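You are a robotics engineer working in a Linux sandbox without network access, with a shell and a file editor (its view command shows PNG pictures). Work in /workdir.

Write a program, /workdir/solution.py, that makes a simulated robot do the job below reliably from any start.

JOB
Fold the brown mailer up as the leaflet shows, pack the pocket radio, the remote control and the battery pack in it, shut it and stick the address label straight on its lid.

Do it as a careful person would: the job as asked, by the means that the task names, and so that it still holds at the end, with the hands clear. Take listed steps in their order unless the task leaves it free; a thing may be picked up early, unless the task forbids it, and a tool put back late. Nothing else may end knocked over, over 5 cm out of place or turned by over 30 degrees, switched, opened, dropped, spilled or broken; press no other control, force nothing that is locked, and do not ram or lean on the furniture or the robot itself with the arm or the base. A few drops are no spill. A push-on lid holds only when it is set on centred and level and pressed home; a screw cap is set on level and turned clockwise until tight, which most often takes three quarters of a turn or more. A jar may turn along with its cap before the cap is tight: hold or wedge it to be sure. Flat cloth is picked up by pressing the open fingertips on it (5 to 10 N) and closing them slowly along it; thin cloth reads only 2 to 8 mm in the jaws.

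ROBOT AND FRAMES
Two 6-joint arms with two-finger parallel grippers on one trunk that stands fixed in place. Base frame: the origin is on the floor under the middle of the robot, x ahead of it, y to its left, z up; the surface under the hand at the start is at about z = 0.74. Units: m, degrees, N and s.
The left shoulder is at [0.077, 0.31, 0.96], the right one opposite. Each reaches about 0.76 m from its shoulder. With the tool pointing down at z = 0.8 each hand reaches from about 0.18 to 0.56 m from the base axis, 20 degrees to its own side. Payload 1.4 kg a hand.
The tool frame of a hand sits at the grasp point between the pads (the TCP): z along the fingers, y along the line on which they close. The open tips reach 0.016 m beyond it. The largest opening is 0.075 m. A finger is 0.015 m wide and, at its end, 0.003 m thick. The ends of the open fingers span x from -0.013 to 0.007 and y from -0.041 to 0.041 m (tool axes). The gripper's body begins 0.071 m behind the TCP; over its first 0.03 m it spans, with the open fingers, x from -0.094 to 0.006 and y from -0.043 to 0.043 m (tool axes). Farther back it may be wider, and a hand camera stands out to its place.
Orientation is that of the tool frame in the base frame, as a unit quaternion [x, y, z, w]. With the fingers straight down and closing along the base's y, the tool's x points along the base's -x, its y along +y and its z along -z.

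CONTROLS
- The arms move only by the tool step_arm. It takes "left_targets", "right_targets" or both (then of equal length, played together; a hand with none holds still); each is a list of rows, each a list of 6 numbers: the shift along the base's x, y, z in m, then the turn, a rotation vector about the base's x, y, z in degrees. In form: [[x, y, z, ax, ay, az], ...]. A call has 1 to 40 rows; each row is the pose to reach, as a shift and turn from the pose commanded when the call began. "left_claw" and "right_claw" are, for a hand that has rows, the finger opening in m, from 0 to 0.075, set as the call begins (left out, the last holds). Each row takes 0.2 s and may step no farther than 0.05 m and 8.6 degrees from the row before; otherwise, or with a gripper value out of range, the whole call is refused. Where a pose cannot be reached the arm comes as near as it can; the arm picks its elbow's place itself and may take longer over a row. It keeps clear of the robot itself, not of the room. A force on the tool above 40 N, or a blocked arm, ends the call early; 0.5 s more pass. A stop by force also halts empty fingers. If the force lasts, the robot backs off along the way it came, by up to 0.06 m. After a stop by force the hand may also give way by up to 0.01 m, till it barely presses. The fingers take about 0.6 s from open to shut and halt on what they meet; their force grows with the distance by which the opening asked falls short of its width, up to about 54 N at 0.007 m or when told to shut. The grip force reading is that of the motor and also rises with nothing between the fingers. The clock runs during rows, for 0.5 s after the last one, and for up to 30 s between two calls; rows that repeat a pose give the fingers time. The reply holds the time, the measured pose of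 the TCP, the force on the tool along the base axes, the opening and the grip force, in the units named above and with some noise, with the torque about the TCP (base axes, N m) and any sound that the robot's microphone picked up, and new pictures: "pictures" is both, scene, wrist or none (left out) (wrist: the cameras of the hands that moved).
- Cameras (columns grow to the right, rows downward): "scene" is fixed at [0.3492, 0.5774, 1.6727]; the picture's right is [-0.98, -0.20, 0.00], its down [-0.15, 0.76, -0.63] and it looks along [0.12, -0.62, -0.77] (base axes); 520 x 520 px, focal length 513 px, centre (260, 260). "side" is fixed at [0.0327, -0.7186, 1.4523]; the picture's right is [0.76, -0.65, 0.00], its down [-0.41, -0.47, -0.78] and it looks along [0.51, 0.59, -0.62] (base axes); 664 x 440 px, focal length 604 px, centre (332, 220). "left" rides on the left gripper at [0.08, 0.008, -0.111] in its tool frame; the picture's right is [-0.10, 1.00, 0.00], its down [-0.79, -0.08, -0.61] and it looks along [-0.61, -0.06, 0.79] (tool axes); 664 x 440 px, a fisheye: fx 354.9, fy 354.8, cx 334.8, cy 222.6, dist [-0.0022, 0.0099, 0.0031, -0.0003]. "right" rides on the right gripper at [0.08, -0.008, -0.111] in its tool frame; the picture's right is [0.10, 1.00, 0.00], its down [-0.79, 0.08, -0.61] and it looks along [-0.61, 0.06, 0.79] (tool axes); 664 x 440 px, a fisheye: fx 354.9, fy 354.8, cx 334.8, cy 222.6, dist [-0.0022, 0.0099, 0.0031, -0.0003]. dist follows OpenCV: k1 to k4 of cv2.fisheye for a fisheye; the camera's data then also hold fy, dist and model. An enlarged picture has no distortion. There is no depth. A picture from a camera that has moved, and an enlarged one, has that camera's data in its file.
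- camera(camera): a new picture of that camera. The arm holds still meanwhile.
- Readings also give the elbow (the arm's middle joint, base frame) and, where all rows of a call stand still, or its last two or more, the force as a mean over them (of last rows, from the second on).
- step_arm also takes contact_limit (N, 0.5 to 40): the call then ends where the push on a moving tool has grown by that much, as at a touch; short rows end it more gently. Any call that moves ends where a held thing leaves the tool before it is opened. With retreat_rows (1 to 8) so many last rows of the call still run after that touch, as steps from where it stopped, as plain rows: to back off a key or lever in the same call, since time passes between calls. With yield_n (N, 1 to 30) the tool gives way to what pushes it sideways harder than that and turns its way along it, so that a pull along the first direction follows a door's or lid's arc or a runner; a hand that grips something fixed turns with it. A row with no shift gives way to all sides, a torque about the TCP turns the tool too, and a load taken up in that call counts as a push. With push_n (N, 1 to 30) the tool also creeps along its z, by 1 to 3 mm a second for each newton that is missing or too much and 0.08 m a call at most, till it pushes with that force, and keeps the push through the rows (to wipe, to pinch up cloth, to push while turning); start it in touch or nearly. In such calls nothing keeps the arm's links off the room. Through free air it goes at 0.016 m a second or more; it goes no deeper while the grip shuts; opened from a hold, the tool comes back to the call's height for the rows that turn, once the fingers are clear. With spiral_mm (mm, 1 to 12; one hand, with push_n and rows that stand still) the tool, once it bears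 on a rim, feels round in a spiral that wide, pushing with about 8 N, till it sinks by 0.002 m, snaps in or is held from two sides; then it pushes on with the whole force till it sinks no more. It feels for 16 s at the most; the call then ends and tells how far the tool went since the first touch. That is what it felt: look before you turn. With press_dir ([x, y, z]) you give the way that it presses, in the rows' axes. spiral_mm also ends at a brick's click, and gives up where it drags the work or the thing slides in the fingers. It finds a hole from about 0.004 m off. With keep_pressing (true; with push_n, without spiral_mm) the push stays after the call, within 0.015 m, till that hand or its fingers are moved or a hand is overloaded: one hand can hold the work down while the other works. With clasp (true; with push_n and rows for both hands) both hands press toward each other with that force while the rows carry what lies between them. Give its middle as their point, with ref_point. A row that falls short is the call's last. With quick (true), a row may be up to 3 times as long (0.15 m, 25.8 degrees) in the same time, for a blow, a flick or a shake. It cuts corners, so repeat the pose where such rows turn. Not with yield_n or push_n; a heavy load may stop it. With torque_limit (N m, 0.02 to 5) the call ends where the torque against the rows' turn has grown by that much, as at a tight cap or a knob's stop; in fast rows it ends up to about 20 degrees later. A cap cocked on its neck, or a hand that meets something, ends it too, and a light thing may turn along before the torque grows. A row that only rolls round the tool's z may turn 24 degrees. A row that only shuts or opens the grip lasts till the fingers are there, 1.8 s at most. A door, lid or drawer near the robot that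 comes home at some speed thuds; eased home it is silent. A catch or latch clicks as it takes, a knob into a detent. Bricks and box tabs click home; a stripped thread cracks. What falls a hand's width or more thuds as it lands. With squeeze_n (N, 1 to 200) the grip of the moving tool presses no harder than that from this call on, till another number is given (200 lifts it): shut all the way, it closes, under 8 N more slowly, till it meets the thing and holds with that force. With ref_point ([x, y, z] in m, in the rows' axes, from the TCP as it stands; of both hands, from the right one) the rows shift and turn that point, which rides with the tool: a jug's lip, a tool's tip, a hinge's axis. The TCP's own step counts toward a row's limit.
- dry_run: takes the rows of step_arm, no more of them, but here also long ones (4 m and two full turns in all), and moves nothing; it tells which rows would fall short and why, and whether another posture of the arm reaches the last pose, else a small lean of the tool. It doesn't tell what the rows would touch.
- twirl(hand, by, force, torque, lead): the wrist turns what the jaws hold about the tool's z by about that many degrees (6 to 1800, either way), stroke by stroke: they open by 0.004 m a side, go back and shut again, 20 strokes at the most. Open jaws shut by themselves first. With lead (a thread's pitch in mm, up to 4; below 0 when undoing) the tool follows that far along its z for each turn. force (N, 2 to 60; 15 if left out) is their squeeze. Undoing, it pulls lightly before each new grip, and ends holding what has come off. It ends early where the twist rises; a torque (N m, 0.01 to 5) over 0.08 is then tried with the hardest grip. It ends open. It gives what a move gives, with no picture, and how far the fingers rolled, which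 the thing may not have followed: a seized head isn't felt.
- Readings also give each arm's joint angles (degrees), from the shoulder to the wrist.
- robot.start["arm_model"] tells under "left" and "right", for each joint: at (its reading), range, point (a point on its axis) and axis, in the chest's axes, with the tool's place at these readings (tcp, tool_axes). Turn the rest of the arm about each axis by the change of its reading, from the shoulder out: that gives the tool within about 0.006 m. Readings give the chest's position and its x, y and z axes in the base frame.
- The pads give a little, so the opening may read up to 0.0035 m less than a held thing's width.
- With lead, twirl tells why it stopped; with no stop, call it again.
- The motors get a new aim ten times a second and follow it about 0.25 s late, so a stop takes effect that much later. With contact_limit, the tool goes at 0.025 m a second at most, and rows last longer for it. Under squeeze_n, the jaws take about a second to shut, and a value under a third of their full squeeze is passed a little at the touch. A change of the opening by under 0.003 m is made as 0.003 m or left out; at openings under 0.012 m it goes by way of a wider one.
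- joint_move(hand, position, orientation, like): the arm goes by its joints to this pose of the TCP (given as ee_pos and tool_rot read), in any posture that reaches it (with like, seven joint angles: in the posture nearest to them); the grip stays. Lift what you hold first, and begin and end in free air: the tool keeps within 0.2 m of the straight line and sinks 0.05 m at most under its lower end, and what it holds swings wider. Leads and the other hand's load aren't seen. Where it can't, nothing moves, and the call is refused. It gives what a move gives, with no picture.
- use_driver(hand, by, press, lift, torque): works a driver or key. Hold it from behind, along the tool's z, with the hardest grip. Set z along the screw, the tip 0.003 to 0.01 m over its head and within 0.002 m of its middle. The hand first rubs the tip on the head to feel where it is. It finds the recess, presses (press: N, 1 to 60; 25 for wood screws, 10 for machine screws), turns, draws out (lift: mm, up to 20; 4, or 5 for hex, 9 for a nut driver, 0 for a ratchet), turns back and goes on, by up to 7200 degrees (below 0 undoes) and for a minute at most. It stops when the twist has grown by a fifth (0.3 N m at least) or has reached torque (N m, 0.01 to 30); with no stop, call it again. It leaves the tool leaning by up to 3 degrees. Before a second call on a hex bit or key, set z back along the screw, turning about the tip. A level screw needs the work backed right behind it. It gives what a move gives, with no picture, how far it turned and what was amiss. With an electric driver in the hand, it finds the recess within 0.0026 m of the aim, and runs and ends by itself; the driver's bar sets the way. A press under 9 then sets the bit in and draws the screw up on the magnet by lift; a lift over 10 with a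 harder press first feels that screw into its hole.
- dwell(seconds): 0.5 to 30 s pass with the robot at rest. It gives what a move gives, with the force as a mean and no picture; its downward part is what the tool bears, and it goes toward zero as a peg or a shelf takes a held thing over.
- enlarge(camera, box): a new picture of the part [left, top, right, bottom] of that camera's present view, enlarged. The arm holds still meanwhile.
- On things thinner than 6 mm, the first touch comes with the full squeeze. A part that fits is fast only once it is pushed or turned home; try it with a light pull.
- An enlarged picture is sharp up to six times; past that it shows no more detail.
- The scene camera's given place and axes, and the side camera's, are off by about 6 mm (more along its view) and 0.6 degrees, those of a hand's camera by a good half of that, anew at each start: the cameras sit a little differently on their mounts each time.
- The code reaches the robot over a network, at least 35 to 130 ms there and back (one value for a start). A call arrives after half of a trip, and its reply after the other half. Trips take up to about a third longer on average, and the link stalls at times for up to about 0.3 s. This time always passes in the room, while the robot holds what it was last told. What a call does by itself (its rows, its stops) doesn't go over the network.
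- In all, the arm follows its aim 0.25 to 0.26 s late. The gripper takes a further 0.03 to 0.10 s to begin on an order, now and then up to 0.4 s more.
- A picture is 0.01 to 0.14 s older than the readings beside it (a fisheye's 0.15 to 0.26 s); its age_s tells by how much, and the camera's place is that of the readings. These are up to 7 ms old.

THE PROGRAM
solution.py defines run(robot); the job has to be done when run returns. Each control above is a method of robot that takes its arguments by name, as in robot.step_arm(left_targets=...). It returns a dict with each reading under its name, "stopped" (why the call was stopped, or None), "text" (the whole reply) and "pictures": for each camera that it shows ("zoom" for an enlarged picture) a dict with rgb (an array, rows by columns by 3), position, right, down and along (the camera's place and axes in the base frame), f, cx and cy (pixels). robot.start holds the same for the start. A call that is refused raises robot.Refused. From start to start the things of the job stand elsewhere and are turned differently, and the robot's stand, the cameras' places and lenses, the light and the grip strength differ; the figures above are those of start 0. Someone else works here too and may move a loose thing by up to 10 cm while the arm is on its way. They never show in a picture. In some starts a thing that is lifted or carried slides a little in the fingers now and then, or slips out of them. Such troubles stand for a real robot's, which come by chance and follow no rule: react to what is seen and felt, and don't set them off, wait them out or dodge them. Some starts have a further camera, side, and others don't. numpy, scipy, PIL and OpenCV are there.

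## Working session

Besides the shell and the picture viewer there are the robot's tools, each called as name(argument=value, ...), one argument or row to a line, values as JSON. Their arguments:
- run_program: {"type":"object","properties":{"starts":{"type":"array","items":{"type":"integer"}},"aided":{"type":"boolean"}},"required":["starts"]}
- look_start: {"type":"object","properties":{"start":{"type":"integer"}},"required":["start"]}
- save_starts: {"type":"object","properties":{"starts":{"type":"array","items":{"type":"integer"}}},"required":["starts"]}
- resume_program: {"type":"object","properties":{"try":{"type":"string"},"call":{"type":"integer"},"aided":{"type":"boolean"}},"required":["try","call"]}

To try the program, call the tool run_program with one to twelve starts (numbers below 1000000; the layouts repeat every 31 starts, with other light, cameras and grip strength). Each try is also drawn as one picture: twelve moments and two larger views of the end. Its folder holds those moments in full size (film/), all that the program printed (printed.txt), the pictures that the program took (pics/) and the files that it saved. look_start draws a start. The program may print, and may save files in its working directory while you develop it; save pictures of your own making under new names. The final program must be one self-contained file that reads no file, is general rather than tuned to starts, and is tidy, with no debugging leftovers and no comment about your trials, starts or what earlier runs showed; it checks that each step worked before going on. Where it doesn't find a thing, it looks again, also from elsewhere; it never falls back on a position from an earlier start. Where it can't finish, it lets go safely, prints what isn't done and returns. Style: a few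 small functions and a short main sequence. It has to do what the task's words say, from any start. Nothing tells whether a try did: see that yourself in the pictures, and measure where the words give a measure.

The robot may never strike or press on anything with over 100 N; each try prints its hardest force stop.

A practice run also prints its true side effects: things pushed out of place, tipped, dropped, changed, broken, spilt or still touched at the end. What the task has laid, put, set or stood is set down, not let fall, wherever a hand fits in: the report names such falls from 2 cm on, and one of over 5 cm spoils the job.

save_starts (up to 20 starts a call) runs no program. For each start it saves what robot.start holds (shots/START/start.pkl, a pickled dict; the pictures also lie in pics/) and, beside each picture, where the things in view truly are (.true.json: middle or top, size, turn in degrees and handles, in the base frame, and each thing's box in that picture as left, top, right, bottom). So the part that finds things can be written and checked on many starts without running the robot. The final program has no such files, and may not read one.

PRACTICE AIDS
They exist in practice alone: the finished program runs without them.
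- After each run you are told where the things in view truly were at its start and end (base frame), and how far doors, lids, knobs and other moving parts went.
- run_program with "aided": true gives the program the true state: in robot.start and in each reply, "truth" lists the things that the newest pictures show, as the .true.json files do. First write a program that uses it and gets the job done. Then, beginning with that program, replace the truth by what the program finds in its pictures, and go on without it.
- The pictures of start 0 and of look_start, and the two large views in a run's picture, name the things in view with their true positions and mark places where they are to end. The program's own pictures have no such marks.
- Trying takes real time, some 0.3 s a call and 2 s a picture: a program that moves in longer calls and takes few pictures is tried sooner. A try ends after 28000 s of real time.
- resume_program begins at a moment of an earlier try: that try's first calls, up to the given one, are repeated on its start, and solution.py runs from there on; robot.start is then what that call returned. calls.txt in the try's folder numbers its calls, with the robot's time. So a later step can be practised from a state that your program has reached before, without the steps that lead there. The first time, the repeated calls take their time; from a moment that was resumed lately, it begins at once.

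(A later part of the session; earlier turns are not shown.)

run_program(
  starts=[107,116,117,119,122,123,99,96],
  aided=true,
)

```text
start 107: the program ran to its end; ended at 860 s after 486 calls; force stops 0; side effects: none; picture: runs/139_start107/film.png
truly, at the start (base frame, m): brown mailer middle [0.376, -0.081, 0.741], turned -82.0 degrees; pocket radio middle [0.334, 0.216, 0.748], turned -82.0 degrees; brown mailer inside top [0.38, -0.08, 0.743], turned -82.0 degrees; remote control middle [0.462, 0.276, 0.748], turned -116.0 degrees; battery pack middle [0.545, 0.192, 0.748], turned -96.0 degrees; address label middle [0.449, -0.428, 0.815], turned -71.0 degrees; brown mailer front wall middle [0.289, -0.093, 0.741], turned to 0.0 degrees (shut 90.0, open 0.0); brown mailer right front ear middle [0.306, -0.21, 0.741], turned to -0.0 degrees (shut 90.0, open 0.0); brown mailer right outer wall middle [0.393, -0.212, 0.741], turned to -0.0 degrees (shut 90.0, open 0.0); brown mailer left inner wall middle [0.348, 0.124, 0.741], turned to 0.0 degrees (shut 90.0, open 0.0); brown mailer left wall top middle [0.353, 0.088, 0.741], turned to 0.0 degrees (shut 90.0, open 0.0); brown mailer left front ear middle [0.274, 0.025, 0.741], turned to -0.0 degrees (shut 90.0, open 0.0); brown mailer right wall top middle [0.399, -0.249, 0.741], turned to 0.0 degrees (shut 90.0, open 0.0); brown mailer back wall middle [0.463, -0.069, 0.741], turned to -0.0 degrees (shut 90.0, open 0.0); brown mailer left outer wall middle [0.358, 0.05, 0.741], turned to -0.0 degrees (shut 90.0, open 0.0); brown mailer right back ear middle [0.477, -0.187, 0.741], turned to 0.0 degrees (shut 90.0, open 0.0)
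truly, at the end (base frame, m): address label middle [0.433, -0.016, 0.809], turned -70.0 degrees; brown mailer left wall top middle [0.392, 0.088, 0.81], turned to 85.2 degrees (shut 90.0, open 0.0); brown mailer right wall top middle [0.46, -0.09, 0.81], turned to 85.3 degrees (shut 90.0, open 0.0); brown mailer left outer wall middle [0.391, 0.091, 0.776], turned to 89.6 degrees (shut 90.0, open 0.0); brown mailer left lid wing middle [0.396, 0.081, 0.782], turned to 89.1 degrees (shut 90.0, open 0.0); brown mailer right outer wall middle [0.461, -0.093, 0.776], turned to 89.6 degrees (shut 90.0, open 0.0); brown mailer left inner wall middle [0.393, 0.085, 0.777], turned to 94.1 degrees (shut 90.0, open 0.0); brown mailer right lid wing middle [0.459, -0.082, 0.782], turned to 89.1 degrees (shut 90.0, open 0.0); brown mailer right inner wall middle [0.459, -0.086, 0.777], turned to 94.0 degrees (shut 90.0, open 0.0); brown mailer lid middle [0.426, -0.001, 0.807], turned to 91.5 degrees (shut 90.0, open 0.0); brown mailer front wall middle [0.375, -0.02, 0.775], turned to 89.3 degrees (shut 90.0, open 0.0); brown mailer tuck flap middle [0.378, -0.019, 0.774], turned to 88.2 degrees (shut 90.0, open 0.0); brown mailer back wall middle [0.476, 0.018, 0.776], turned to 91.1 degrees (shut 90.0, open 0.0); label feeder middle [0.485, -0.416, 0.777], turned -71.0 degrees; teal shorts middle [0.589, 0.509, 0.776], its own corners (two of the hem, then the upper outer ends) [[0.539, 0.522, 0.741], [0.544, 0.404, 0.741], [0.655, 0.391, 0.744], [0.677, 0.54, 0.742]], the middle of its top edge [0.609, 0.434, 0.741], 18% lying open; mailer leaflet middle [0.85, -0.118, 0.873], turned -92.0 degrees
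truly, parts that move: brown mailer front wall turns from 90 (shut) to 0 (open) degrees: 0 at the start, -2 to 161.1 on the way, 89.3 at the end; brown mailer right front ear turns from 90 (shut) to 0 (open) degrees: -0 at the start, -72.8 to 163.4 on the way, 89.5 at the end; brown mailer right outer wall turns from 90 (shut) to 0 (open) degrees: -0 at the start, -0 to 90.4 on the way, 89.6 at the end; brown mailer left inner wall turns from 90 (shut) to 0 (open) degrees: 0 at the start, -0.1 to 110.6 on the way, 94.1 at the end; brown mailer left wall top turns from 90 (shut) to 0 (open) degrees: 0 at the start, -0.2 to 99.3 on the way, 85.2 at the end; brown mailer left front ear turns from 90 (shut) to 0 (open) degrees: -0 at the start, -77.7 to 165.7 on the way, 89.5 at the end; brown mailer right wall top turns from 90 (shut) to 0 (open) degrees: 0 at the start, -0.4 to 99.5 on the way, 85.3 at the end; brown mailer back wall turns from 90 (shut) to 0 (open) degrees: -0 at the start, -0.2 to 110.5 on the way, 91.1 at the end
all done 482 calls

start 116: the program ran to its end; ended at 1077 s after 641 calls; force stops 0; side effects: none; picture: runs/139_start116/film.png
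truly, at the start (base frame, m): brown mailer middle [0.301, -0.111, 0.741], turned -71.0 degrees; pocket radio middle [0.288, 0.216, 0.748], turned -76.0 degrees; brown mailer inside top [0.304, -0.11, 0.743], turned -71.0 degrees; remote control middle [0.412, 0.271, 0.748], turned -91.0 degrees; battery pack middle [0.483, 0.208, 0.748], turned -53.0 degrees; address label middle [0.428, -0.467, 0.815], turned -94.0 degrees; brown mailer left inner wall middle [0.233, 0.084, 0.741], turned to 0.0 degrees (shut 90.0, open 0.0); brown mailer left wall top middle [0.245, 0.049, 0.741], turned to 0.0 degrees (shut 90.0, open 0.0); brown mailer left back ear middle [0.344, 0.03, 0.741], turned to 0.0 degrees (shut 90.0, open 0.0); brown mailer left outer wall middle [0.257, 0.014, 0.741], turned to -0.0 degrees (shut 90.0, open 0.0); brown mailer left lid wing middle [0.429, 0.052, 0.741], turned to 0.0 degrees (shut 90.0, open 0.0); brown mailer back wall middle [0.384, -0.082, 0.741], turned to -0.0 degrees (shut 90.0, open 0.0); brown mailer front wall middle [0.218, -0.14, 0.741], turned to -0.0 degrees (shut 90.0, open 0.0); brown mailer right outer wall middle [0.344, -0.236, 0.741], turned to -0.0 degrees (shut 90.0, open 0.0); brown mailer right back ear middle [0.421, -0.195, 0.741], turned to 0.0 degrees (shut 90.0, open 0.0); brown mailer right front ear middle [0.258, -0.252, 0.741], turned to -0.0 degrees (shut 90.0, open 0.0)
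truly, at the end (base frame, m): brown mailer middle [0.442, 0.001, 0.741], turned -69.0 degrees; address label middle [0.428, -0.467, 0.815], turned -94.0 degrees; brown mailer right wall top middle [0.477, -0.088, 0.81], turned to 84.5 degrees (shut 90.0, open 0.0); brown mailer left wall top middle [0.408, 0.09, 0.81], turned to 83.8 degrees (shut 90.0, open 0.0); brown mailer right lid wing middle [0.475, -0.08, 0.782], turned to 89.1 degrees (shut 90.0, open 0.0); brown mailer right inner wall middle [0.475, -0.085, 0.777], turned to 94.9 degrees (shut 90.0, open 0.0); brown mailer lid middle [0.443, 0.001, 0.807], turned to 91.5 degrees (shut 90.0, open 0.0); brown mailer right outer wall middle [0.478, -0.091, 0.776], turned to 89.6 degrees (shut 90.0, open 0.0); brown mailer front wall middle [0.392, -0.019, 0.775], turned to 89.3 degrees (shut 90.0, open 0.0); brown mailer tuck flap middle [0.394, -0.018, 0.774], turned to 88.2 degrees (shut 90.0, open 0.0); brown mailer left outer wall middle [0.407, 0.093, 0.776], turned to 89.6 degrees (shut 90.0, open 0.0); brown mailer left lid wing middle [0.413, 0.083, 0.782], turned to 89.1 degrees (shut 90.0, open 0.0); brown mailer left inner wall middle [0.41, 0.086, 0.777], turned to 95.5 degrees (shut 90.0, open 0.0); brown mailer left front ear middle [0.38, 0.079, 0.774], turned to 89.5 degrees (shut 90.0, open 0.0); brown mailer back wall middle [0.492, 0.02, 0.776], turned to 91.1 degrees (shut 90.0, open 0.0); teal shorts middle [0.539, 0.509, 0.776], its own corners (two of the hem, then the upper outer ends) [[0.489, 0.521, 0.741], [0.495, 0.403, 0.741], [0.605, 0.391, 0.744], [0.627, 0.54, 0.742]], the middle of its top edge [0.559, 0.433, 0.741], 18% lying open
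truly, parts that move: brown mailer left inner wall turns from 90 (shut) to 0 (open) degrees: 0 at the start, -0.3 to 110 on the way, 95.5 at the end; brown mailer left wall top turns from 90 (shut) to 0 (open) degrees: 0 at the start, -0.4 to 95.6 on the way, 83.8 at the end; brown mailer left back ear turns from 90 (shut) to 0 (open) degrees: 0 at the start, 0 to 142 on the way, 89.5 at the end; brown mailer left outer wall turns from 90 (shut) to 0 (open) degrees: -0 at the start, -0 to 90.4 on the way, 89.6 at the end; brown mailer left lid wing turns from 90 (shut) to 0 (open) degrees: 0 at the start, -0.1 to 101.5 on the way, 89.1 at the end; brown mailer back wall turns from 90 (shut) to 0 (open) degrees: -0 at the start, -0.2 to 107.7 on the way, 91.1 at the end; brown mailer front wall turns from 90 (shut) to 0 (open) degrees: -0 at the start, -0 to 160.6 on the way, 89.3 at the end; brown mailer right outer wall turns from 90 (shut) to 0 (open) degrees: -0 at the start, -0 to 90.4 on the way, 89.6 at the end
pack: the battery pack slipped from the fingers
lay_label: the label is not on the lid
lay_label: the label is not on the lid
lay_label: the label is not on the lid
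lay_label: the label is not on the lid
lay_label: the label is not on the lid
FAILED 8 lay_label the label is not on the lid

start 117: the program ran to its end; ended at 926 s after 516 calls; force stops 0; side effects: none; picture: runs/139_start117/film.png
truly, at the start (base frame, m): brown mailer middle [0.317, -0.011, 0.741], turned -109.0 degrees; pocket radio middle [0.273, 0.306, 0.748], turned -81.0 degrees; brown mailer inside top [0.321, -0.012, 0.743], turned -109.0 degrees; remote control middle [0.365, 0.38, 0.748], turned -86.0 degrees; battery pack middle [0.453, 0.288, 0.748], turned -108.0 degrees; address label middle [0.383, -0.373, 0.815], turned -63.0 degrees; brown mailer left inner wall middle [0.384, 0.184, 0.741], turned to 0.0 degrees (shut 90.0, open 0.0); brown mailer right outer wall middle [0.274, -0.136, 0.741], turned to -0.0 degrees (shut 90.0, open 0.0); brown mailer left wall top middle [0.372, 0.15, 0.741], turned to 0.0 degrees (shut 90.0, open 0.0); brown mailer right front ear middle [0.196, -0.095, 0.741], turned to -0.0 degrees (shut 90.0, open 0.0); brown mailer front wall middle [0.234, 0.018, 0.741], turned to 0.0 degrees (shut 90.0, open 0.0); brown mailer left front ear middle [0.274, 0.13, 0.741], turned to -0.0 degrees (shut 90.0, open 0.0); brown mailer left outer wall middle [0.36, 0.114, 0.741], turned to -0.0 degrees (shut 90.0, open 0.0); brown mailer right wall top middle [0.261, -0.172, 0.741], turned to 0.0 degrees (shut 90.0, open 0.0); brown mailer right back ear middle [0.36, -0.152, 0.741], turned to 0.0 degrees (shut 90.0, open 0.0); brown mailer back wall middle [0.4, -0.04, 0.741], turned to -0.0 degrees (shut 90.0, open 0.0)
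truly, at the end (base frame, m): address label middle [0.442, -0.011, 0.809], turned -70.0 degrees; brown mailer left wall top middle [0.401, 0.097, 0.81], turned to 85.4 degrees (shut 90.0, open 0.0); brown mailer right wall top middle [0.468, -0.081, 0.81], turned to 85.7 degrees (shut 90.0, open 0.0); brown mailer left outer wall middle [0.399, 0.1, 0.776], turned to 89.6 degrees (shut 90.0, open 0.0); brown mailer left lid wing middle [0.405, 0.09, 0.782], turned to 89.1 degrees (shut 90.0, open 0.0); brown mailer left inner wall middle [0.402, 0.093, 0.777], turned to 94.0 degrees (shut 90.0, open 0.0); brown mailer right outer wall middle [0.47, -0.084, 0.776], turned to 89.6 degrees (shut 90.0, open 0.0); brown mailer right lid wing middle [0.467, -0.073, 0.782], turned to 89.1 degrees (shut 90.0, open 0.0); brown mailer right inner wall middle [0.467, -0.078, 0.777], turned to 93.7 degrees (shut 90.0, open 0.0); label feeder middle [0.416, -0.356, 0.777], turned -63.0 degrees; brown mailer lid middle [0.435, 0.008, 0.807], turned to 91.5 degrees (shut 90.0, open 0.0); brown mailer front wall middle [0.384, -0.012, 0.775], turned to 89.3 degrees (shut 90.0, open 0.0); brown mailer tuck flap middle [0.386, -0.01, 0.774], turned to 88.1 degrees (shut 90.0, open 0.0); brown mailer back wall middle [0.484, 0.027, 0.776], turned to 91.1 degrees (shut 90.0, open 0.0); duster middle [0.445, -0.572, 0.761], its own corners [[0.521, -0.52, 0.741], [0.525, -0.598, 0.741], [0.369, -0.607, 0.741], [0.474, -0.53, 0.768]], 23% lying open; mailer leaflet middle [0.802, -0.02, 0.873], turned -84.0 degrees
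truly, parts that move: brown mailer left inner wall turns from 90 (shut) to 0 (open) degrees: 0 at the start, 0 to 110.3 on the way, 94 at the end; brown mailer right outer wall turns from 90 (shut) to 0 (open) degrees: -0 at the start, -4.5 to 90.4 on the way, 89.6 at the end; brown mailer left wall top turns from 90 (shut) to 0 (open) degrees: 0 at the start, -0.1 to 99 on the way, 85.4 at the end; brown mailer right front ear turns from 90 (shut) to 0 (open) degrees: -0 at the start, -70.2 to 164 on the way, 89.5 at the end; brown mailer front wall turns from 90 (shut) to 0 (open) degrees: 0 at the start, -1.4 to 160.5 on the way, 89.3 at the end; brown mailer left front ear turns from 90 (shut) to 0 (open) degrees: -0 at the start, -75.8 to 165.6 on the way, 89.5 at the end; brown mailer left outer wall turns from 90 (shut) to 0 (open) degrees: -0 at the start, -0 to 90.4 on the way, 89.6 at the end; brown mailer right wall top turns from 90 (shut) to 0 (open) degrees: 0 at the start, -1.9 to 99.6 on the way, 85.7 at the end
pack: the pocket radio is not where it was
all done 512 calls

start 119: the program ran to its end; ended at 929 s after 522 calls; force stops 0; side effects: none; picture: runs/139_start119/film.png
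truly, at the start (base frame, m): brown mailer middle [0.391, 0.007, 0.741], turned -97.0 degrees; pocket radio middle [0.257, 0.347, 0.748], turned -107.0 degrees; brown mailer inside top [0.395, 0.006, 0.743], turned -97.0 degrees; remote control middle [0.348, 0.388, 0.748], turned -81.0 degrees; battery pack middle [0.497, 0.361, 0.748], turned -68.0 degrees; address label middle [0.422, -0.282, 0.815], turned -114.0 degrees; brown mailer front wall middle [0.304, 0.018, 0.741], turned to 0.0 degrees (shut 90.0, open 0.0); brown mailer right front ear middle [0.29, -0.1, 0.741], turned to -0.0 degrees (shut 90.0, open 0.0); brown mailer left front ear middle [0.32, 0.136, 0.741], turned to -0.0 degrees (shut 90.0, open 0.0); brown mailer left inner wall middle [0.417, 0.212, 0.741], turned to 0.0 degrees (shut 90.0, open 0.0); brown mailer left wall top middle [0.413, 0.176, 0.741], turned to 0.0 degrees (shut 90.0, open 0.0); brown mailer left outer wall middle [0.408, 0.138, 0.741], turned to -0.0 degrees (shut 90.0, open 0.0); brown mailer right outer wall middle [0.375, -0.124, 0.741], turned to -0.0 degrees (shut 90.0, open 0.0); brown mailer right wall top middle [0.37, -0.162, 0.741], turned to 0.0 degrees (shut 90.0, open 0.0); brown mailer back wall middle [0.479, -0.004, 0.741], turned to -0.0 degrees (shut 90.0, open 0.0); brown mailer right inner wall middle [0.365, -0.198, 0.741], turned to 0.0 degrees (shut 90.0, open 0.0)
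truly, at the end (base frame, m): address label middle [0.441, 0.054, 0.809], turned -109.0 degrees; brown mailer right wall top middle [0.421, -0.019, 0.81], turned to 83.5 degrees (shut 90.0, open 0.0); brown mailer left wall top middle [0.483, 0.161, 0.81], turned to 84.9 degrees (shut 90.0, open 0.0); brown mailer right outer wall middle [0.42, -0.022, 0.776], turned to 89.6 degrees (shut 90.0, open 0.0); brown mailer left outer wall middle [0.484, 0.164, 0.776], turned to 89.6 degrees (shut 90.0, open 0.0); brown mailer right lid wing middle [0.425, -0.012, 0.782], turned to 89.1 degrees (shut 90.0, open 0.0); brown mailer left lid wing middle [0.482, 0.153, 0.782], turned to 89.1 degrees (shut 90.0, open 0.0); brown mailer right inner wall middle [0.422, -0.015, 0.777], turned to 95.9 degrees (shut 90.0, open 0.0); brown mailer left inner wall middle [0.482, 0.158, 0.777], turned to 94.5 degrees (shut 90.0, open 0.0); label feeder middle [0.457, -0.297, 0.777], turned -114.0 degrees; brown mailer lid middle [0.452, 0.071, 0.807], turned to 91.4 degrees (shut 90.0, open 0.0); brown mailer front wall middle [0.401, 0.089, 0.775], turned to 89.3 degrees (shut 90.0, open 0.0); brown mailer tuck flap middle [0.404, 0.088, 0.774], turned to 88.2 degrees (shut 90.0, open 0.0); brown mailer back wall middle [0.503, 0.054, 0.776], turned to 91.1 degrees (shut 90.0, open 0.0); mailer leaflet middle [0.794, 0.084, 0.873], turned -80.0 degrees; duster middle [0.445, -0.522, 0.761], its own corners [[0.521, -0.47, 0.741], [0.525, -0.548, 0.741], [0.369, -0.557, 0.741], [0.474, -0.48, 0.768]], 23% lying open
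truly, parts that move: brown mailer front wall turns from 90 (shut) to 0 (open) degrees: 0 at the start, -3.1 to 160.4 on the way, 89.3 at the end; brown mailer right front ear turns from 90 (shut) to 0 (open) degrees: -0 at the start, -69.9 to 165.7 on the way, 89.5 at the end; brown mailer left front ear turns from 90 (shut) to 0 (open) degrees: -0 at the start, -75.6 to 165.6 on the way, 89.5 at the end; brown mailer left inner wall turns from 90 (shut) to 0 (open) degrees: 0 at the start, 0 to 110.9 on the way, 94.5 at the end; brown mailer left wall top turns from 90 (shut) to 0 (open) degrees: 0 at the start, 0 to 98.7 on the way, 84.9 at the end; brown mailer left outer wall turns from 90 (shut) to 0 (open) degrees: -0 at the start, -0.3 to 90.4 on the way, 89.6 at the end; brown mailer right outer wall turns from 90 (shut) to 0 (open) degrees: -0 at the start, -4.4 to 90.4 on the way, 89.6 at the end; brown mailer right wall top turns from 90 (shut) to 0 (open) degrees: 0 at the start, -1.9 to 99.6 on the way, 83.5 at the end
all done 518 calls

start 122: the program ran to its end; ended at 885 s after 514 calls; force stops 0; side effects: none; picture: runs/139_start122/film.png
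truly, at the start (base frame, m): brown mailer middle [0.378, -0.037, 0.741], turned -105.0 degrees; pocket radio middle [0.325, 0.247, 0.748], turned -113.0 degrees; brown mailer inside top [0.382, -0.038, 0.743], turned -105.0 degrees; remote control middle [0.417, 0.302, 0.748], turned -98.0 degrees; battery pack middle [0.5, 0.26, 0.748], turned -63.0 degrees; address label middle [0.434, -0.381, 0.815], turned -72.0 degrees; brown mailer left front ear middle [0.326, 0.1, 0.741], turned to -0.0 degrees (shut 90.0, open 0.0); brown mailer left inner wall middle [0.433, 0.162, 0.741], turned to 0.0 degrees (shut 90.0, open 0.0); brown mailer left wall top middle [0.423, 0.127, 0.741], turned to 0.0 degrees (shut 90.0, open 0.0); brown mailer front wall middle [0.294, -0.014, 0.741], turned to 0.0 degrees (shut 90.0, open 0.0); brown mailer left outer wall middle [0.413, 0.091, 0.741], turned to -0.0 degrees (shut 90.0, open 0.0); brown mailer right front ear middle [0.263, -0.129, 0.741], turned to -0.0 degrees (shut 90.0, open 0.0); brown mailer right outer wall middle [0.343, -0.165, 0.741], turned to -0.0 degrees (shut 90.0, open 0.0); brown mailer right wall top middle [0.334, -0.201, 0.741], turned to 0.0 degrees (shut 90.0, open 0.0); brown mailer left back ear middle [0.493, 0.055, 0.741], turned to 0.0 degrees (shut 90.0, open 0.0); brown mailer right inner wall middle [0.324, -0.236, 0.741], turned to 0.0 degrees (shut 90.0, open 0.0)
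truly, at the end (base frame, m): address label middle [0.433, -0.022, 0.809], turned -71.0 degrees; brown mailer left wall top middle [0.391, 0.088, 0.81], turned to 84.4 degrees (shut 90.0, open 0.0); brown mailer right wall top middle [0.456, -0.091, 0.81], turned to 86.0 degrees (shut 90.0, open 0.0); brown mailer right front ear middle [0.428, -0.101, 0.774], turned to 89.5 degrees (shut 90.0, open 0.0); brown mailer left outer wall middle [0.389, 0.091, 0.776], turned to 89.6 degrees (shut 90.0, open 0.0); brown mailer left lid wing middle [0.395, 0.081, 0.782], turned to 89.1 degrees (shut 90.0, open 0.0); brown mailer left inner wall middle [0.392, 0.084, 0.777], turned to 95.0 degrees (shut 90.0, open 0.0); brown mailer right outer wall middle [0.458, -0.094, 0.776], turned to 89.6 degrees (shut 90.0, open 0.0); brown mailer right lid wing middle [0.455, -0.083, 0.782], turned to 89.1 degrees (shut 90.0, open 0.0); brown mailer right inner wall middle [0.455, -0.087, 0.777], turned to 93.4 degrees (shut 90.0, open 0.0); label feeder middle [0.47, -0.369, 0.777], turned -72.0 degrees; brown mailer lid middle [0.424, -0.001, 0.807], turned to 91.4 degrees (shut 90.0, open 0.0); brown mailer front wall middle [0.372, -0.02, 0.775], turned to 89.3 degrees (shut 90.0, open 0.0); brown mailer tuck flap middle [0.375, -0.019, 0.774], turned to 88.2 degrees (shut 90.0, open 0.0); brown mailer back wall middle [0.474, 0.017, 0.776], turned to 91.1 degrees (shut 90.0, open 0.0); mailer leaflet middle [0.823, -0.062, 0.873], turned -78.0 degrees
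truly, parts that move: brown mailer left front ear turns from 90 (shut) to 0 (open) degrees: -0 at the start, -77.5 to 164.5 on the way, 89.5 at the end; brown mailer left inner wall turns from 90 (shut) to 0 (open) degrees: 0 at the start, -0.6 to 110.1 on the way, 95 at the end; brown mailer left wall top turns from 90 (shut) to 0 (open) degrees: 0 at the start, -0.7 to 99.2 on the way, 84.4 at the end; brown mailer front wall turns from 90 (shut) to 0 (open) degrees: 0 at the start, -1.6 to 161 on the way, 89.3 at the end; brown mailer left outer wall turns from 90 (shut) to 0 (open) degrees: -0 at the start, -0 to 90.4 on the way, 89.6 at the end; brown mailer right front ear turns from 90 (shut) to 0 (open) degrees: -0 at the start, -72.6 to 163.7 on the way, 89.5 at the end; brown mailer right outer wall turns from 90 (shut) to 0 (open) degrees: -0 at the start, -0 to 90.4 on the way, 89.6 at the end; brown mailer right wall top turns from 90 (shut) to 0 (open) degrees: 0 at the start, -0.2 to 99.5 on the way, 86 at the end
pack: the fingers missed the remote control
all done 510 calls

start 123: the program ran to its end; ended at 840 s after 488 calls; force stops 0; side effects: none; picture: runs/139_start123/film.png
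truly, at the start (base frame, m): brown mailer middle [0.42, -0.148, 0.741], turned -92.0 degrees; pocket radio middle [0.349, 0.184, 0.748], turned -79.0 degrees; brown mailer inside top [0.424, -0.149, 0.743], turned -92.0 degrees; remote control middle [0.433, 0.194, 0.748], turned -79.0 degrees; battery pack middle [0.517, 0.112, 0.748], turned -52.0 degrees; address label middle [0.435, -0.468, 0.815], turned -90.0 degrees; brown mailer left front ear middle [0.337, -0.027, 0.741], turned to -0.0 degrees (shut 90.0, open 0.0); brown mailer left inner wall middle [0.426, 0.058, 0.741], turned to 0.0 degrees (shut 90.0, open 0.0); brown mailer left wall top middle [0.425, 0.021, 0.741], turned to 0.0 degrees (shut 90.0, open 0.0); brown mailer left outer wall middle [0.424, -0.016, 0.741], turned to -0.0 degrees (shut 90.0, open 0.0); brown mailer right front ear middle [0.33, -0.265, 0.741], turned to -0.0 degrees (shut 90.0, open 0.0); brown mailer front wall middle [0.332, -0.146, 0.741], turned to 0.0 degrees (shut 90.0, open 0.0); brown mailer right outer wall middle [0.416, -0.281, 0.741], turned to -0.0 degrees (shut 90.0, open 0.0); brown mailer right wall top middle [0.415, -0.318, 0.741], turned to 0.0 degrees (shut 90.0, open 0.0); brown mailer right inner wall middle [0.414, -0.355, 0.741], turned to 0.0 degrees (shut 90.0, open 0.0); brown mailer left back ear middle [0.51, -0.032, 0.741], turned to 0.0 degrees (shut 90.0, open 0.0)
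truly, at the end (base frame, m): address label middle [0.439, -0.026, 0.809], turned -72.0 degrees; brown mailer left wall top middle [0.402, 0.082, 0.81], turned to 85.3 degrees (shut 90.0, open 0.0); brown mailer right wall top middle [0.464, -0.098, 0.81], turned to 84.8 degrees (shut 90.0, open 0.0); brown mailer right front ear middle [0.435, -0.108, 0.774], turned to 89.5 degrees (shut 90.0, open 0.0); brown mailer left outer wall middle [0.401, 0.085, 0.776], turned to 89.6 degrees (shut 90.0, open 0.0); brown mailer right outer wall middle [0.465, -0.101, 0.776], turned to 89.6 degrees (shut 90.0, open 0.0); brown mailer left lid wing middle [0.407, 0.075, 0.782], turned to 89.1 degrees (shut 90.0, open 0.0); brown mailer left inner wall middle [0.404, 0.079, 0.777], turned to 94.0 degrees (shut 90.0, open 0.0); brown mailer right lid wing middle [0.463, -0.09, 0.782], turned to 89.1 degrees (shut 90.0, open 0.0); brown mailer right inner wall middle [0.462, -0.094, 0.777], turned to 94.6 degrees (shut 90.0, open 0.0); brown mailer lid middle [0.433, -0.008, 0.807], turned to 91.4 degrees (shut 90.0, open 0.0); brown mailer front wall middle [0.381, -0.025, 0.775], turned to 89.3 degrees (shut 90.0, open 0.0); brown mailer tuck flap middle [0.384, -0.024, 0.774], turned to 88.2 degrees (shut 90.0, open 0.0); brown mailer back wall middle [0.484, 0.009, 0.776], turned to 91.1 degrees (shut 90.0, open 0.0); label feeder middle [0.472, -0.468, 0.777], turned -90.0 degrees; teal shorts middle [0.589, 0.459, 0.776], its own corners (two of the hem, then the upper outer ends) [[0.539, 0.471, 0.741], [0.545, 0.353, 0.741], [0.655, 0.341, 0.744], [0.677, 0.49, 0.742]], the middle of its top edge [0.609, 0.383, 0.741], 18% lying open
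truly, parts that move: brown mailer left front ear turns from 90 (shut) to 0 (open) degrees: -0 at the start, -77.7 to 165.1 on the way, 89.5 at the end; brown mailer left inner wall turns from 90 (shut) to 0 (open) degrees: 0 at the start, -0.7 to 107.9 on the way, 94 at the end; brown mailer left wall top turns from 90 (shut) to 0 (open) degrees: 0 at the start, -0.8 to 98.5 on the way, 85.3 at the end; brown mailer left outer wall turns from 90 (shut) to 0 (open) degrees: -0 at the start, -0 to 90.4 on the way, 89.6 at the end; brown mailer right front ear turns from 90 (shut) to 0 (open) degrees: -0 at the start, -72.1 to 164.9 on the way, 89.5 at the end; brown mailer front wall turns from 90 (shut) to 0 (open) degrees: 0 at the start, -1.7 to 161.1 on the way, 89.3 at the end; brown mailer right outer wall turns from 90 (shut) to 0 (open) degrees: -0 at the start, -0 to 90.4 on the way, 89.6 at the end; brown mailer right wall top turns from 90 (shut) to 0 (open) degrees: 0 at the start, -0.2 to 99.5 on the way, 84.8 at the end
all done 484 calls

start 99: the program ran to its end; ended at 944 s after 546 calls; force stops 0; side effects: none; picture: runs/139_start99/film.png
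truly, at the start (base frame, m): brown mailer middle [0.429, -0.142, 0.741], turned -69.0 degrees; pocket radio middle [0.387, 0.153, 0.748], turned -112.0 degrees; brown mailer inside top [0.432, -0.141, 0.743], turned -69.0 degrees; remote control middle [0.477, 0.2, 0.748], turned -95.0 degrees; battery pack middle [0.549, 0.162, 0.748], turned -62.0 degrees; address label middle [0.479, -0.516, 0.815], turned -94.0 degrees; brown mailer front wall middle [0.347, -0.174, 0.741], turned to 0.0 degrees (shut 90.0, open 0.0); brown mailer right front ear middle [0.391, -0.284, 0.741], turned to -0.0 degrees (shut 90.0, open 0.0); brown mailer right outer wall middle [0.476, -0.266, 0.741], turned to -0.0 degrees (shut 90.0, open 0.0); brown mailer left front ear middle [0.305, -0.062, 0.741], turned to -0.0 degrees (shut 90.0, open 0.0); brown mailer back wall middle [0.511, -0.11, 0.741], turned to -0.0 degrees (shut 90.0, open 0.0); brown mailer left outer wall middle [0.381, -0.018, 0.741], turned to -0.0 degrees (shut 90.0, open 0.0); brown mailer right wall top middle [0.49, -0.301, 0.741], turned to 0.0 degrees (shut 90.0, open 0.0); brown mailer right back ear middle [0.552, -0.222, 0.741], turned to 0.0 degrees (shut 90.0, open 0.0); brown mailer left wall top middle [0.368, 0.016, 0.741], turned to 0.0 degrees (shut 90.0, open 0.0); brown mailer right inner wall middle [0.503, -0.335, 0.741], turned to 0.0 degrees (shut 90.0, open 0.0)
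truly, at the end (base frame, m): address label middle [0.43, -0.022, 0.809], turned -71.0 degrees; brown mailer left wall top middle [0.388, 0.084, 0.81], turned to 84.7 degrees (shut 90.0, open 0.0); brown mailer right wall top middle [0.452, -0.095, 0.81], turned to 85.0 degrees (shut 90.0, open 0.0); brown mailer left outer wall middle [0.387, 0.087, 0.776], turned to 89.6 degrees (shut 90.0, open 0.0); brown mailer left lid wing middle [0.392, 0.077, 0.782], turned to 89.1 degrees (shut 90.0, open 0.0); brown mailer left inner wall middle [0.389, 0.08, 0.777], turned to 94.7 degrees (shut 90.0, open 0.0); brown mailer right outer wall middle [0.453, -0.099, 0.776], turned to 89.6 degrees (shut 90.0, open 0.0); brown mailer right lid wing middle [0.451, -0.088, 0.782], turned to 89.1 degrees (shut 90.0, open 0.0); brown mailer right inner wall middle [0.451, -0.092, 0.777], turned to 94.4 degrees (shut 90.0, open 0.0); brown mailer lid middle [0.42, -0.006, 0.807], turned to 91.4 degrees (shut 90.0, open 0.0); brown mailer front wall middle [0.369, -0.024, 0.775], turned to 89.3 degrees (shut 90.0, open 0.0); brown mailer tuck flap middle [0.371, -0.023, 0.774], turned to 88.2 degrees (shut 90.0, open 0.0); brown mailer back wall middle [0.47, 0.012, 0.776], turned to 91.1 degrees (shut 90.0, open 0.0); label feeder middle [0.516, -0.519, 0.777], turned -94.0 degrees; teal shorts middle [0.639, 0.459, 0.776], its own corners (two of the hem, then the upper outer ends) [[0.589, 0.471, 0.741], [0.595, 0.353, 0.741], [0.705, 0.341, 0.744], [0.727, 0.49, 0.742]], the middle of its top edge [0.659, 0.383, 0.741], 18% lying open
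truly, parts that move: brown mailer front wall turns from 90 (shut) to 0 (open) degrees: 0 at the start, -4 to 161.8 on the way, 89.3 at the end; brown mailer right front ear turns from 90 (shut) to 0 (open) degrees: -0 at the start, -78.9 to 164.1 on the way, 89.5 at the end; brown mailer right outer wall turns from 90 (shut) to 0 (open) degrees: -0 at the start, -0 to 90.4 on the way, 89.6 at the end; brown mailer left front ear turns from 90 (shut) to 0 (open) degrees: -0 at the start, -78.9 to 164.5 on the way, 89.5 at the end; brown mailer back wall turns from 90 (shut) to 0 (open) degrees: -0 at the start, -0.2 to 111.9 on the way, 91.1 at the end; brown mailer left outer wall turns from 90 (shut) to 0 (open) degrees: -0 at the start, -0.1 to 90.4 on the way, 89.6 at the end; brown mailer right wall top turns from 90 (shut) to 0 (open) degrees: 0 at the start, 0 to 99.6 on the way, 85 at the end; brown mailer right back ear turns from 90 (shut) to 0 (open) degrees: 0 at the start, 0 to 149.8 on the way, 89.5 at the end
raise_walls: stopped in row 4 (left hand): the arm was blocked (hand on something outside); the commanded pose is now the measured one
pack: out of reach by 0.007 m and 4.0 degrees
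all done 542 calls

start 96: the program ran to its end; ended at 897 s after 506 calls; force stops 0; side effects: none; picture: runs/139_start96/film.png
truly, at the start (base frame, m): brown mailer middle [0.389, -0.014, 0.741], turned -63.0 degrees; pocket radio middle [0.341, 0.297, 0.748], turned -126.0 degrees; brown mailer inside top [0.392, -0.012, 0.743], turned -63.0 degrees; remote control middle [0.447, 0.323, 0.748], turned -91.0 degrees; battery pack middle [0.548, 0.297, 0.748], turned -84.0 degrees; address label middle [0.487, -0.307, 0.815], turned -94.0 degrees; brown mailer front wall middle [0.311, -0.054, 0.741], turned to 0.0 degrees (shut 90.0, open 0.0); brown mailer right front ear middle [0.366, -0.159, 0.741], turned to -0.0 degrees (shut 90.0, open 0.0); brown mailer right outer wall middle [0.449, -0.132, 0.741], turned to -0.0 degrees (shut 90.0, open 0.0); brown mailer left front ear middle [0.257, 0.052, 0.741], turned to -0.0 degrees (shut 90.0, open 0.0); brown mailer right wall top middle [0.466, -0.165, 0.741], turned to 0.0 degrees (shut 90.0, open 0.0); brown mailer left inner wall middle [0.295, 0.17, 0.741], turned to 0.0 degrees (shut 90.0, open 0.0); brown mailer back wall middle [0.467, 0.026, 0.741], turned to -0.0 degrees (shut 90.0, open 0.0); brown mailer left wall top middle [0.311, 0.137, 0.741], turned to 0.0 degrees (shut 90.0, open 0.0); brown mailer left outer wall middle [0.328, 0.104, 0.741], turned to -0.0 degrees (shut 90.0, open 0.0); brown mailer right inner wall middle [0.483, -0.198, 0.741], turned to 0.0 degrees (shut 90.0, open 0.0)
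truly, at the end (base frame, m): address label middle [0.43, -0.019, 0.809], turned -71.0 degrees; brown mailer left wall top middle [0.393, 0.087, 0.81], turned to 84.2 degrees (shut 90.0, open 0.0); brown mailer right wall top middle [0.456, -0.092, 0.81], turned to 84.3 degrees (shut 90.0, open 0.0); brown mailer right front ear middle [0.427, -0.102, 0.774], turned to 89.5 degrees (shut 90.0, open 0.0); brown mailer left outer wall middle [0.392, 0.091, 0.776], turned to 89.6 degrees (shut 90.0, open 0.0); brown mailer left lid wing middle [0.397, 0.081, 0.782], turned to 89.1 degrees (shut 90.0, open 0.0); brown mailer left inner wall middle [0.394, 0.084, 0.777], turned to 95.1 degrees (shut 90.0, open 0.0); brown mailer right outer wall middle [0.457, -0.095, 0.776], turned to 89.6 degrees (shut 90.0, open 0.0); brown mailer right lid wing middle [0.455, -0.084, 0.782], turned to 89.1 degrees (shut 90.0, open 0.0); brown mailer right inner wall middle [0.455, -0.089, 0.777], turned to 95.1 degrees (shut 90.0, open 0.0); label feeder middle [0.525, -0.31, 0.777], turned -94.0 degrees; brown mailer lid middle [0.425, -0.002, 0.807], turned to 91.4 degrees (shut 90.0, open 0.0); brown mailer front wall middle [0.373, -0.02, 0.775], turned to 89.3 degrees (shut 90.0, open 0.0); brown mailer tuck flap middle [0.376, -0.019, 0.774], turned to 88.2 degrees (shut 90.0, open 0.0); brown mailer back wall middle [0.475, 0.015, 0.776], turned to 91.1 degrees (shut 90.0, open 0.0); duster middle [0.495, -0.572, 0.761], its own corners [[0.571, -0.52, 0.741], [0.576, -0.598, 0.741], [0.42, -0.607, 0.741], [0.524, -0.53, 0.768]], 23% lying open
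truly, parts that move: brown mailer front wall turns from 90 (shut) to 0 (open) degrees: 0 at the start, -2.8 to 161 on the way, 89.3 at the end; brown mailer right front ear turns from 90 (shut) to 0 (open) degrees: -0 at the start, -72.9 to 164.7 on the way, 89.5 at the end; brown mailer right outer wall turns from 90 (shut) to 0 (open) degrees: -0 at the start, -0 to 90.4 on the way, 89.6 at the end; brown mailer left front ear turns from 90 (shut) to 0 (open) degrees: -0 at the start, -77.6 to 164.8 on the way, 89.5 at the end; brown mailer right wall top turns from 90 (shut) to 0 (open) degrees: 0 at the start, -0.7 to 99.3 on the way, 84.3 at the end; brown mailer left inner wall turns from 90 (shut) to 0 (open) degrees: 0 at the start, -0.3 to 109.9 on the way, 95.1 at the end; brown mailer back wall turns from 90 (shut) to 0 (open) degrees: -0 at the start, -0.2 to 110.7 on the way, 91.1 at the end; brown mailer left wall top turns from 90 (shut) to 0 (open) degrees: 0 at the start, -0.4 to 98.9 on the way, 84.2 at the end
all done 502 calls
```

```bash
cd /workdir && sed -n '/^# -* .*label/,$p' src/p8_lid.py; ./sm 139 | sed 's/ [A-Za-z]*=[-0-9]*//g; s/PRINT//' | grep -v "all done" | grep -A8 116 | cut -c1-150
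```

```text
# ---------------------------------------------------------------- the label

PEEL = (10, 0), (20, 2), (25, 10), (25, 20), (25, 35), (15, 55), (0, 100)      # tilt and lift
LABEL_SPOT = vec(20, 0, 70.5)


def corner_aim(job, arm, pitch, tilt=0, up=0, back=0):
    """Aim for the fingers at the label's free corner, tilted about a line across the label."""
    turn = spin(1, -arm.side * tilt)
    return job.label.place.aim(turn @ (22 * arm.side, -31.5 - back, 6) + (20 * arm.side, 0, 75 + up),
                               turn @ closing_y(-arm.side, 68, pitch))


def laying_aim(place, arm, pitch, up=0, back=0):
    """Aim that lays a label, held by its corner, on a place."""
    return place.aim((42 * arm.side, -32 - back, 8.5 + up), closing_y(-arm.side, 60, pitch))


def label_place(job):
    return Place(*job.box.base(LABEL_SPOT)[:2], job.fold["yaw"], TABLE + LABEL_SPOT[2])


def plan_label(job):
    """The hand and its pitch that peel the label most easily, and where the mailer should lie for them."""
    def peeling_room(arm, pitch):
        aims = [corner_aim(job, arm, pitch, *stage) for stage in ((0, 0, 22), (0, 70, 22), *PEEL[2::2])]
        return min(25, headroom(job, arm, aims, 26, "feeder")) - abs(pitch - 20) / 5 + 3 * arm.side

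    def laying_room(pose):
        place = Place(*pose, TABLE + LABEL_SPOT[2])
        aims = [laying_aim(place, arm, pitch, *shift) for shift in ((0, 32), (0, 0), (90, 0))]
        card = job.mailer.posed(job.fold | state_at(pose))[0]
        room = min(headroom(job, arm, aims, 8), clearance(arm, corner_aim(job, arm, pitch, 0, 0, 22), 26, card))
        return min(25, room) - np.abs(pose - vec(425, 0, -90)).sum() / 10

    arm, pitch = max(product(job.arms, range(-10, 51, 10)), key=lambda choice: peeling_room(*choice))
    return arm, pitch, max(product((430, 455), range(-30, 91, 30), -90 + arm.side * vec(10, 20, 30)), key=laying_room)


def peel_label(job, arm, pitch):
    """Pinch the corner that stands off the feeder and peel the label off from that end."""
    aim, other = partial(corner_aim, job, arm, pitch), job.other(arm)
    job.travel({other: Place(300, -500 * other.side, -90).aim(220 * Z, closing_x(1))})
    job.travel({arm: aim(0, 70, 22)}, claw=26, rest=1)
    view, before = View(job, arm), job.label.place.pose
    if not lies_at(view, job.label, before, 14):
        raise Trouble("the label is not where it was")
    settle(view, job.label)
    job.label.put(*(before + job.label.place.pose) / 2)
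    job.go(arm, aim(0, 0, 22), step=15)
    job.go(arm, aim(), step=8)
    job.go(arm, claw=0, squeeze=200, rest=4)
    for stage in PEEL:
        job.go(arm, aim(*stage), step=4, turn=4, rest=2)
        if arm.force()[2] > 7 or arm.opening > 1.5:
            job.go(arm, aim(), step=6)
            raise Trouble("the label would not peel off")


def label_on_lid(job, arm):
    return lies_at(View(job, arm), Sheet.plain("white", 100, 91, LABEL_SPOT[2]), label_place(job).pose, 25)


def dab(job, arm, spots):
    """Press on one spot of the label after another, and stay on the last; wiping would drag the mailer along."""
    aims = [label_place(job).aim((*spot, 0), closing_y(arm.side, -5, -38), (0, 0, -8)) for spot in spots]
    job.travel({arm: aims[0].shifted(50 * Z)}, claw=0)
    path = [stage for aim in aims for stage in (aim.shifted(10 * Z), aim.slack(), aim, aim, aim.slack(), aim.shifted(10 * Z))]
    job.go(arm, *path[:-2], step=20, rest=1)


def lift_off(job, arm):
    job.go(arm, arm.aim.slack(), arm.aim.shifted(40 * Z), step=15)
    job.review()


def lay_label(job):
    """Bring the label to the lid and lower it once, since it sticks at a touch; pin it and let it go."""
    if label_on_lid(job, job.left):
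        return
    find(job, job.right, {"address label": job.label}, job.label.place.pose[:2])
    arm, pitch, place = plan_label(job)
    other = job.other(arm)
    job.review()
    shift_box(job, place)
    peel_label(job, arm, pitch)

    def held(*shift):
        return laying_aim(label_place(job), arm, pitch, *shift)

    job.travel({arm: held(120, 20)})
    job.step_back(other)
    job.look(other)
    job.travel({arm: held(85)}, rest=4)
    job.go(arm, held(), step=5, rest=2)
    if not label_on_lid(job, other):
        raise Trouble("the label is not on the lid")
    dab(job, other, [(arm.side * x, y) for x, y in ((-38, 30), (-38, -10), (-8, 30))])
    job.go(arm, claw=8, rest=5)
    job.go(arm, held(0, 32), step=4)
    job.go(arm, held(40, 32), held(80))
    lift_off(job, other)


def press_label(job):
    """Press the label on all over, toward the corner by which it was held."""
    arm = job.left if job.fold["yaw"] > -90 else job.right
    dab(job, arm, [(-arm.side * x, y) for x in range(-40, 41, 20) for y in (34, 0, -34)])
    lift_off(job, arm)
    if not label_on_lid(job, arm):
        raise Trouble("the label is not on the lid")
== 139_start116 marks: 1:36 2:142 3:177 4:212 5:263 6:303 7:415 8:473 .0
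#374  pack: the battery pack slipped from the fingers
#504  lay_label: the label is not on the lid
#536  lay_label: the label is not on the lid
#568  lay_label: the label is not on the lid
#600  lay_label: the label is not on the lid
#632  lay_label: the label is not on the lid
#637  FAILED 8 lay_label the label is not on the lid
#637 END [442. 1. -69.] adla[ 432. -181. 75.]-25 pora[ 2. 8. 11.]+0 reco[-3. 8. 27.]+0 bapa[-3. 8. 42.]+0
--
== 139_start123 marks: 1:30 2:116 3:151 4:186 5:239 6:281 7:373 8:431 9:473 10:484 .6
#480 END [433. -8. -71.] adla[19. -0. 69.]-1 pora[-4. 6. 11.]-2 reco[15. 6. 27.]+0 bapa[ 1. 6. 42.]-3
== 139_start96 marks: 1:30 2:135 3:170 4:205 5:258 6:300 7:391 8:449 9:491 10:502 .9
#498 END [424. -2. -71.] adla[18. 0. 69.]+0 pora[-3. 7. 11.]+0 reco[-4. 8. 27.]+2 bapa[-7. 9. 42.]+1
== 139_start99 marks: 1:36 2:163 3:198 4:233 5:286 6:326 7:425 8:483 9:531 10:542 .1
#121  raise_walls: stopped in row 4 (left hand): the arm was blocked (hand on something outside); the commanded pose is now the measured one
#392  pack: out of reach by 0.007 m and 4.0 degrees
#538 END [420. -6. -70.] adla[18. 4. 69.]-1 pora[-4. 7. 11.]+1 reco[ 1. 8. 27.]+1 bapa[ 0. 9. 42.]+0
```

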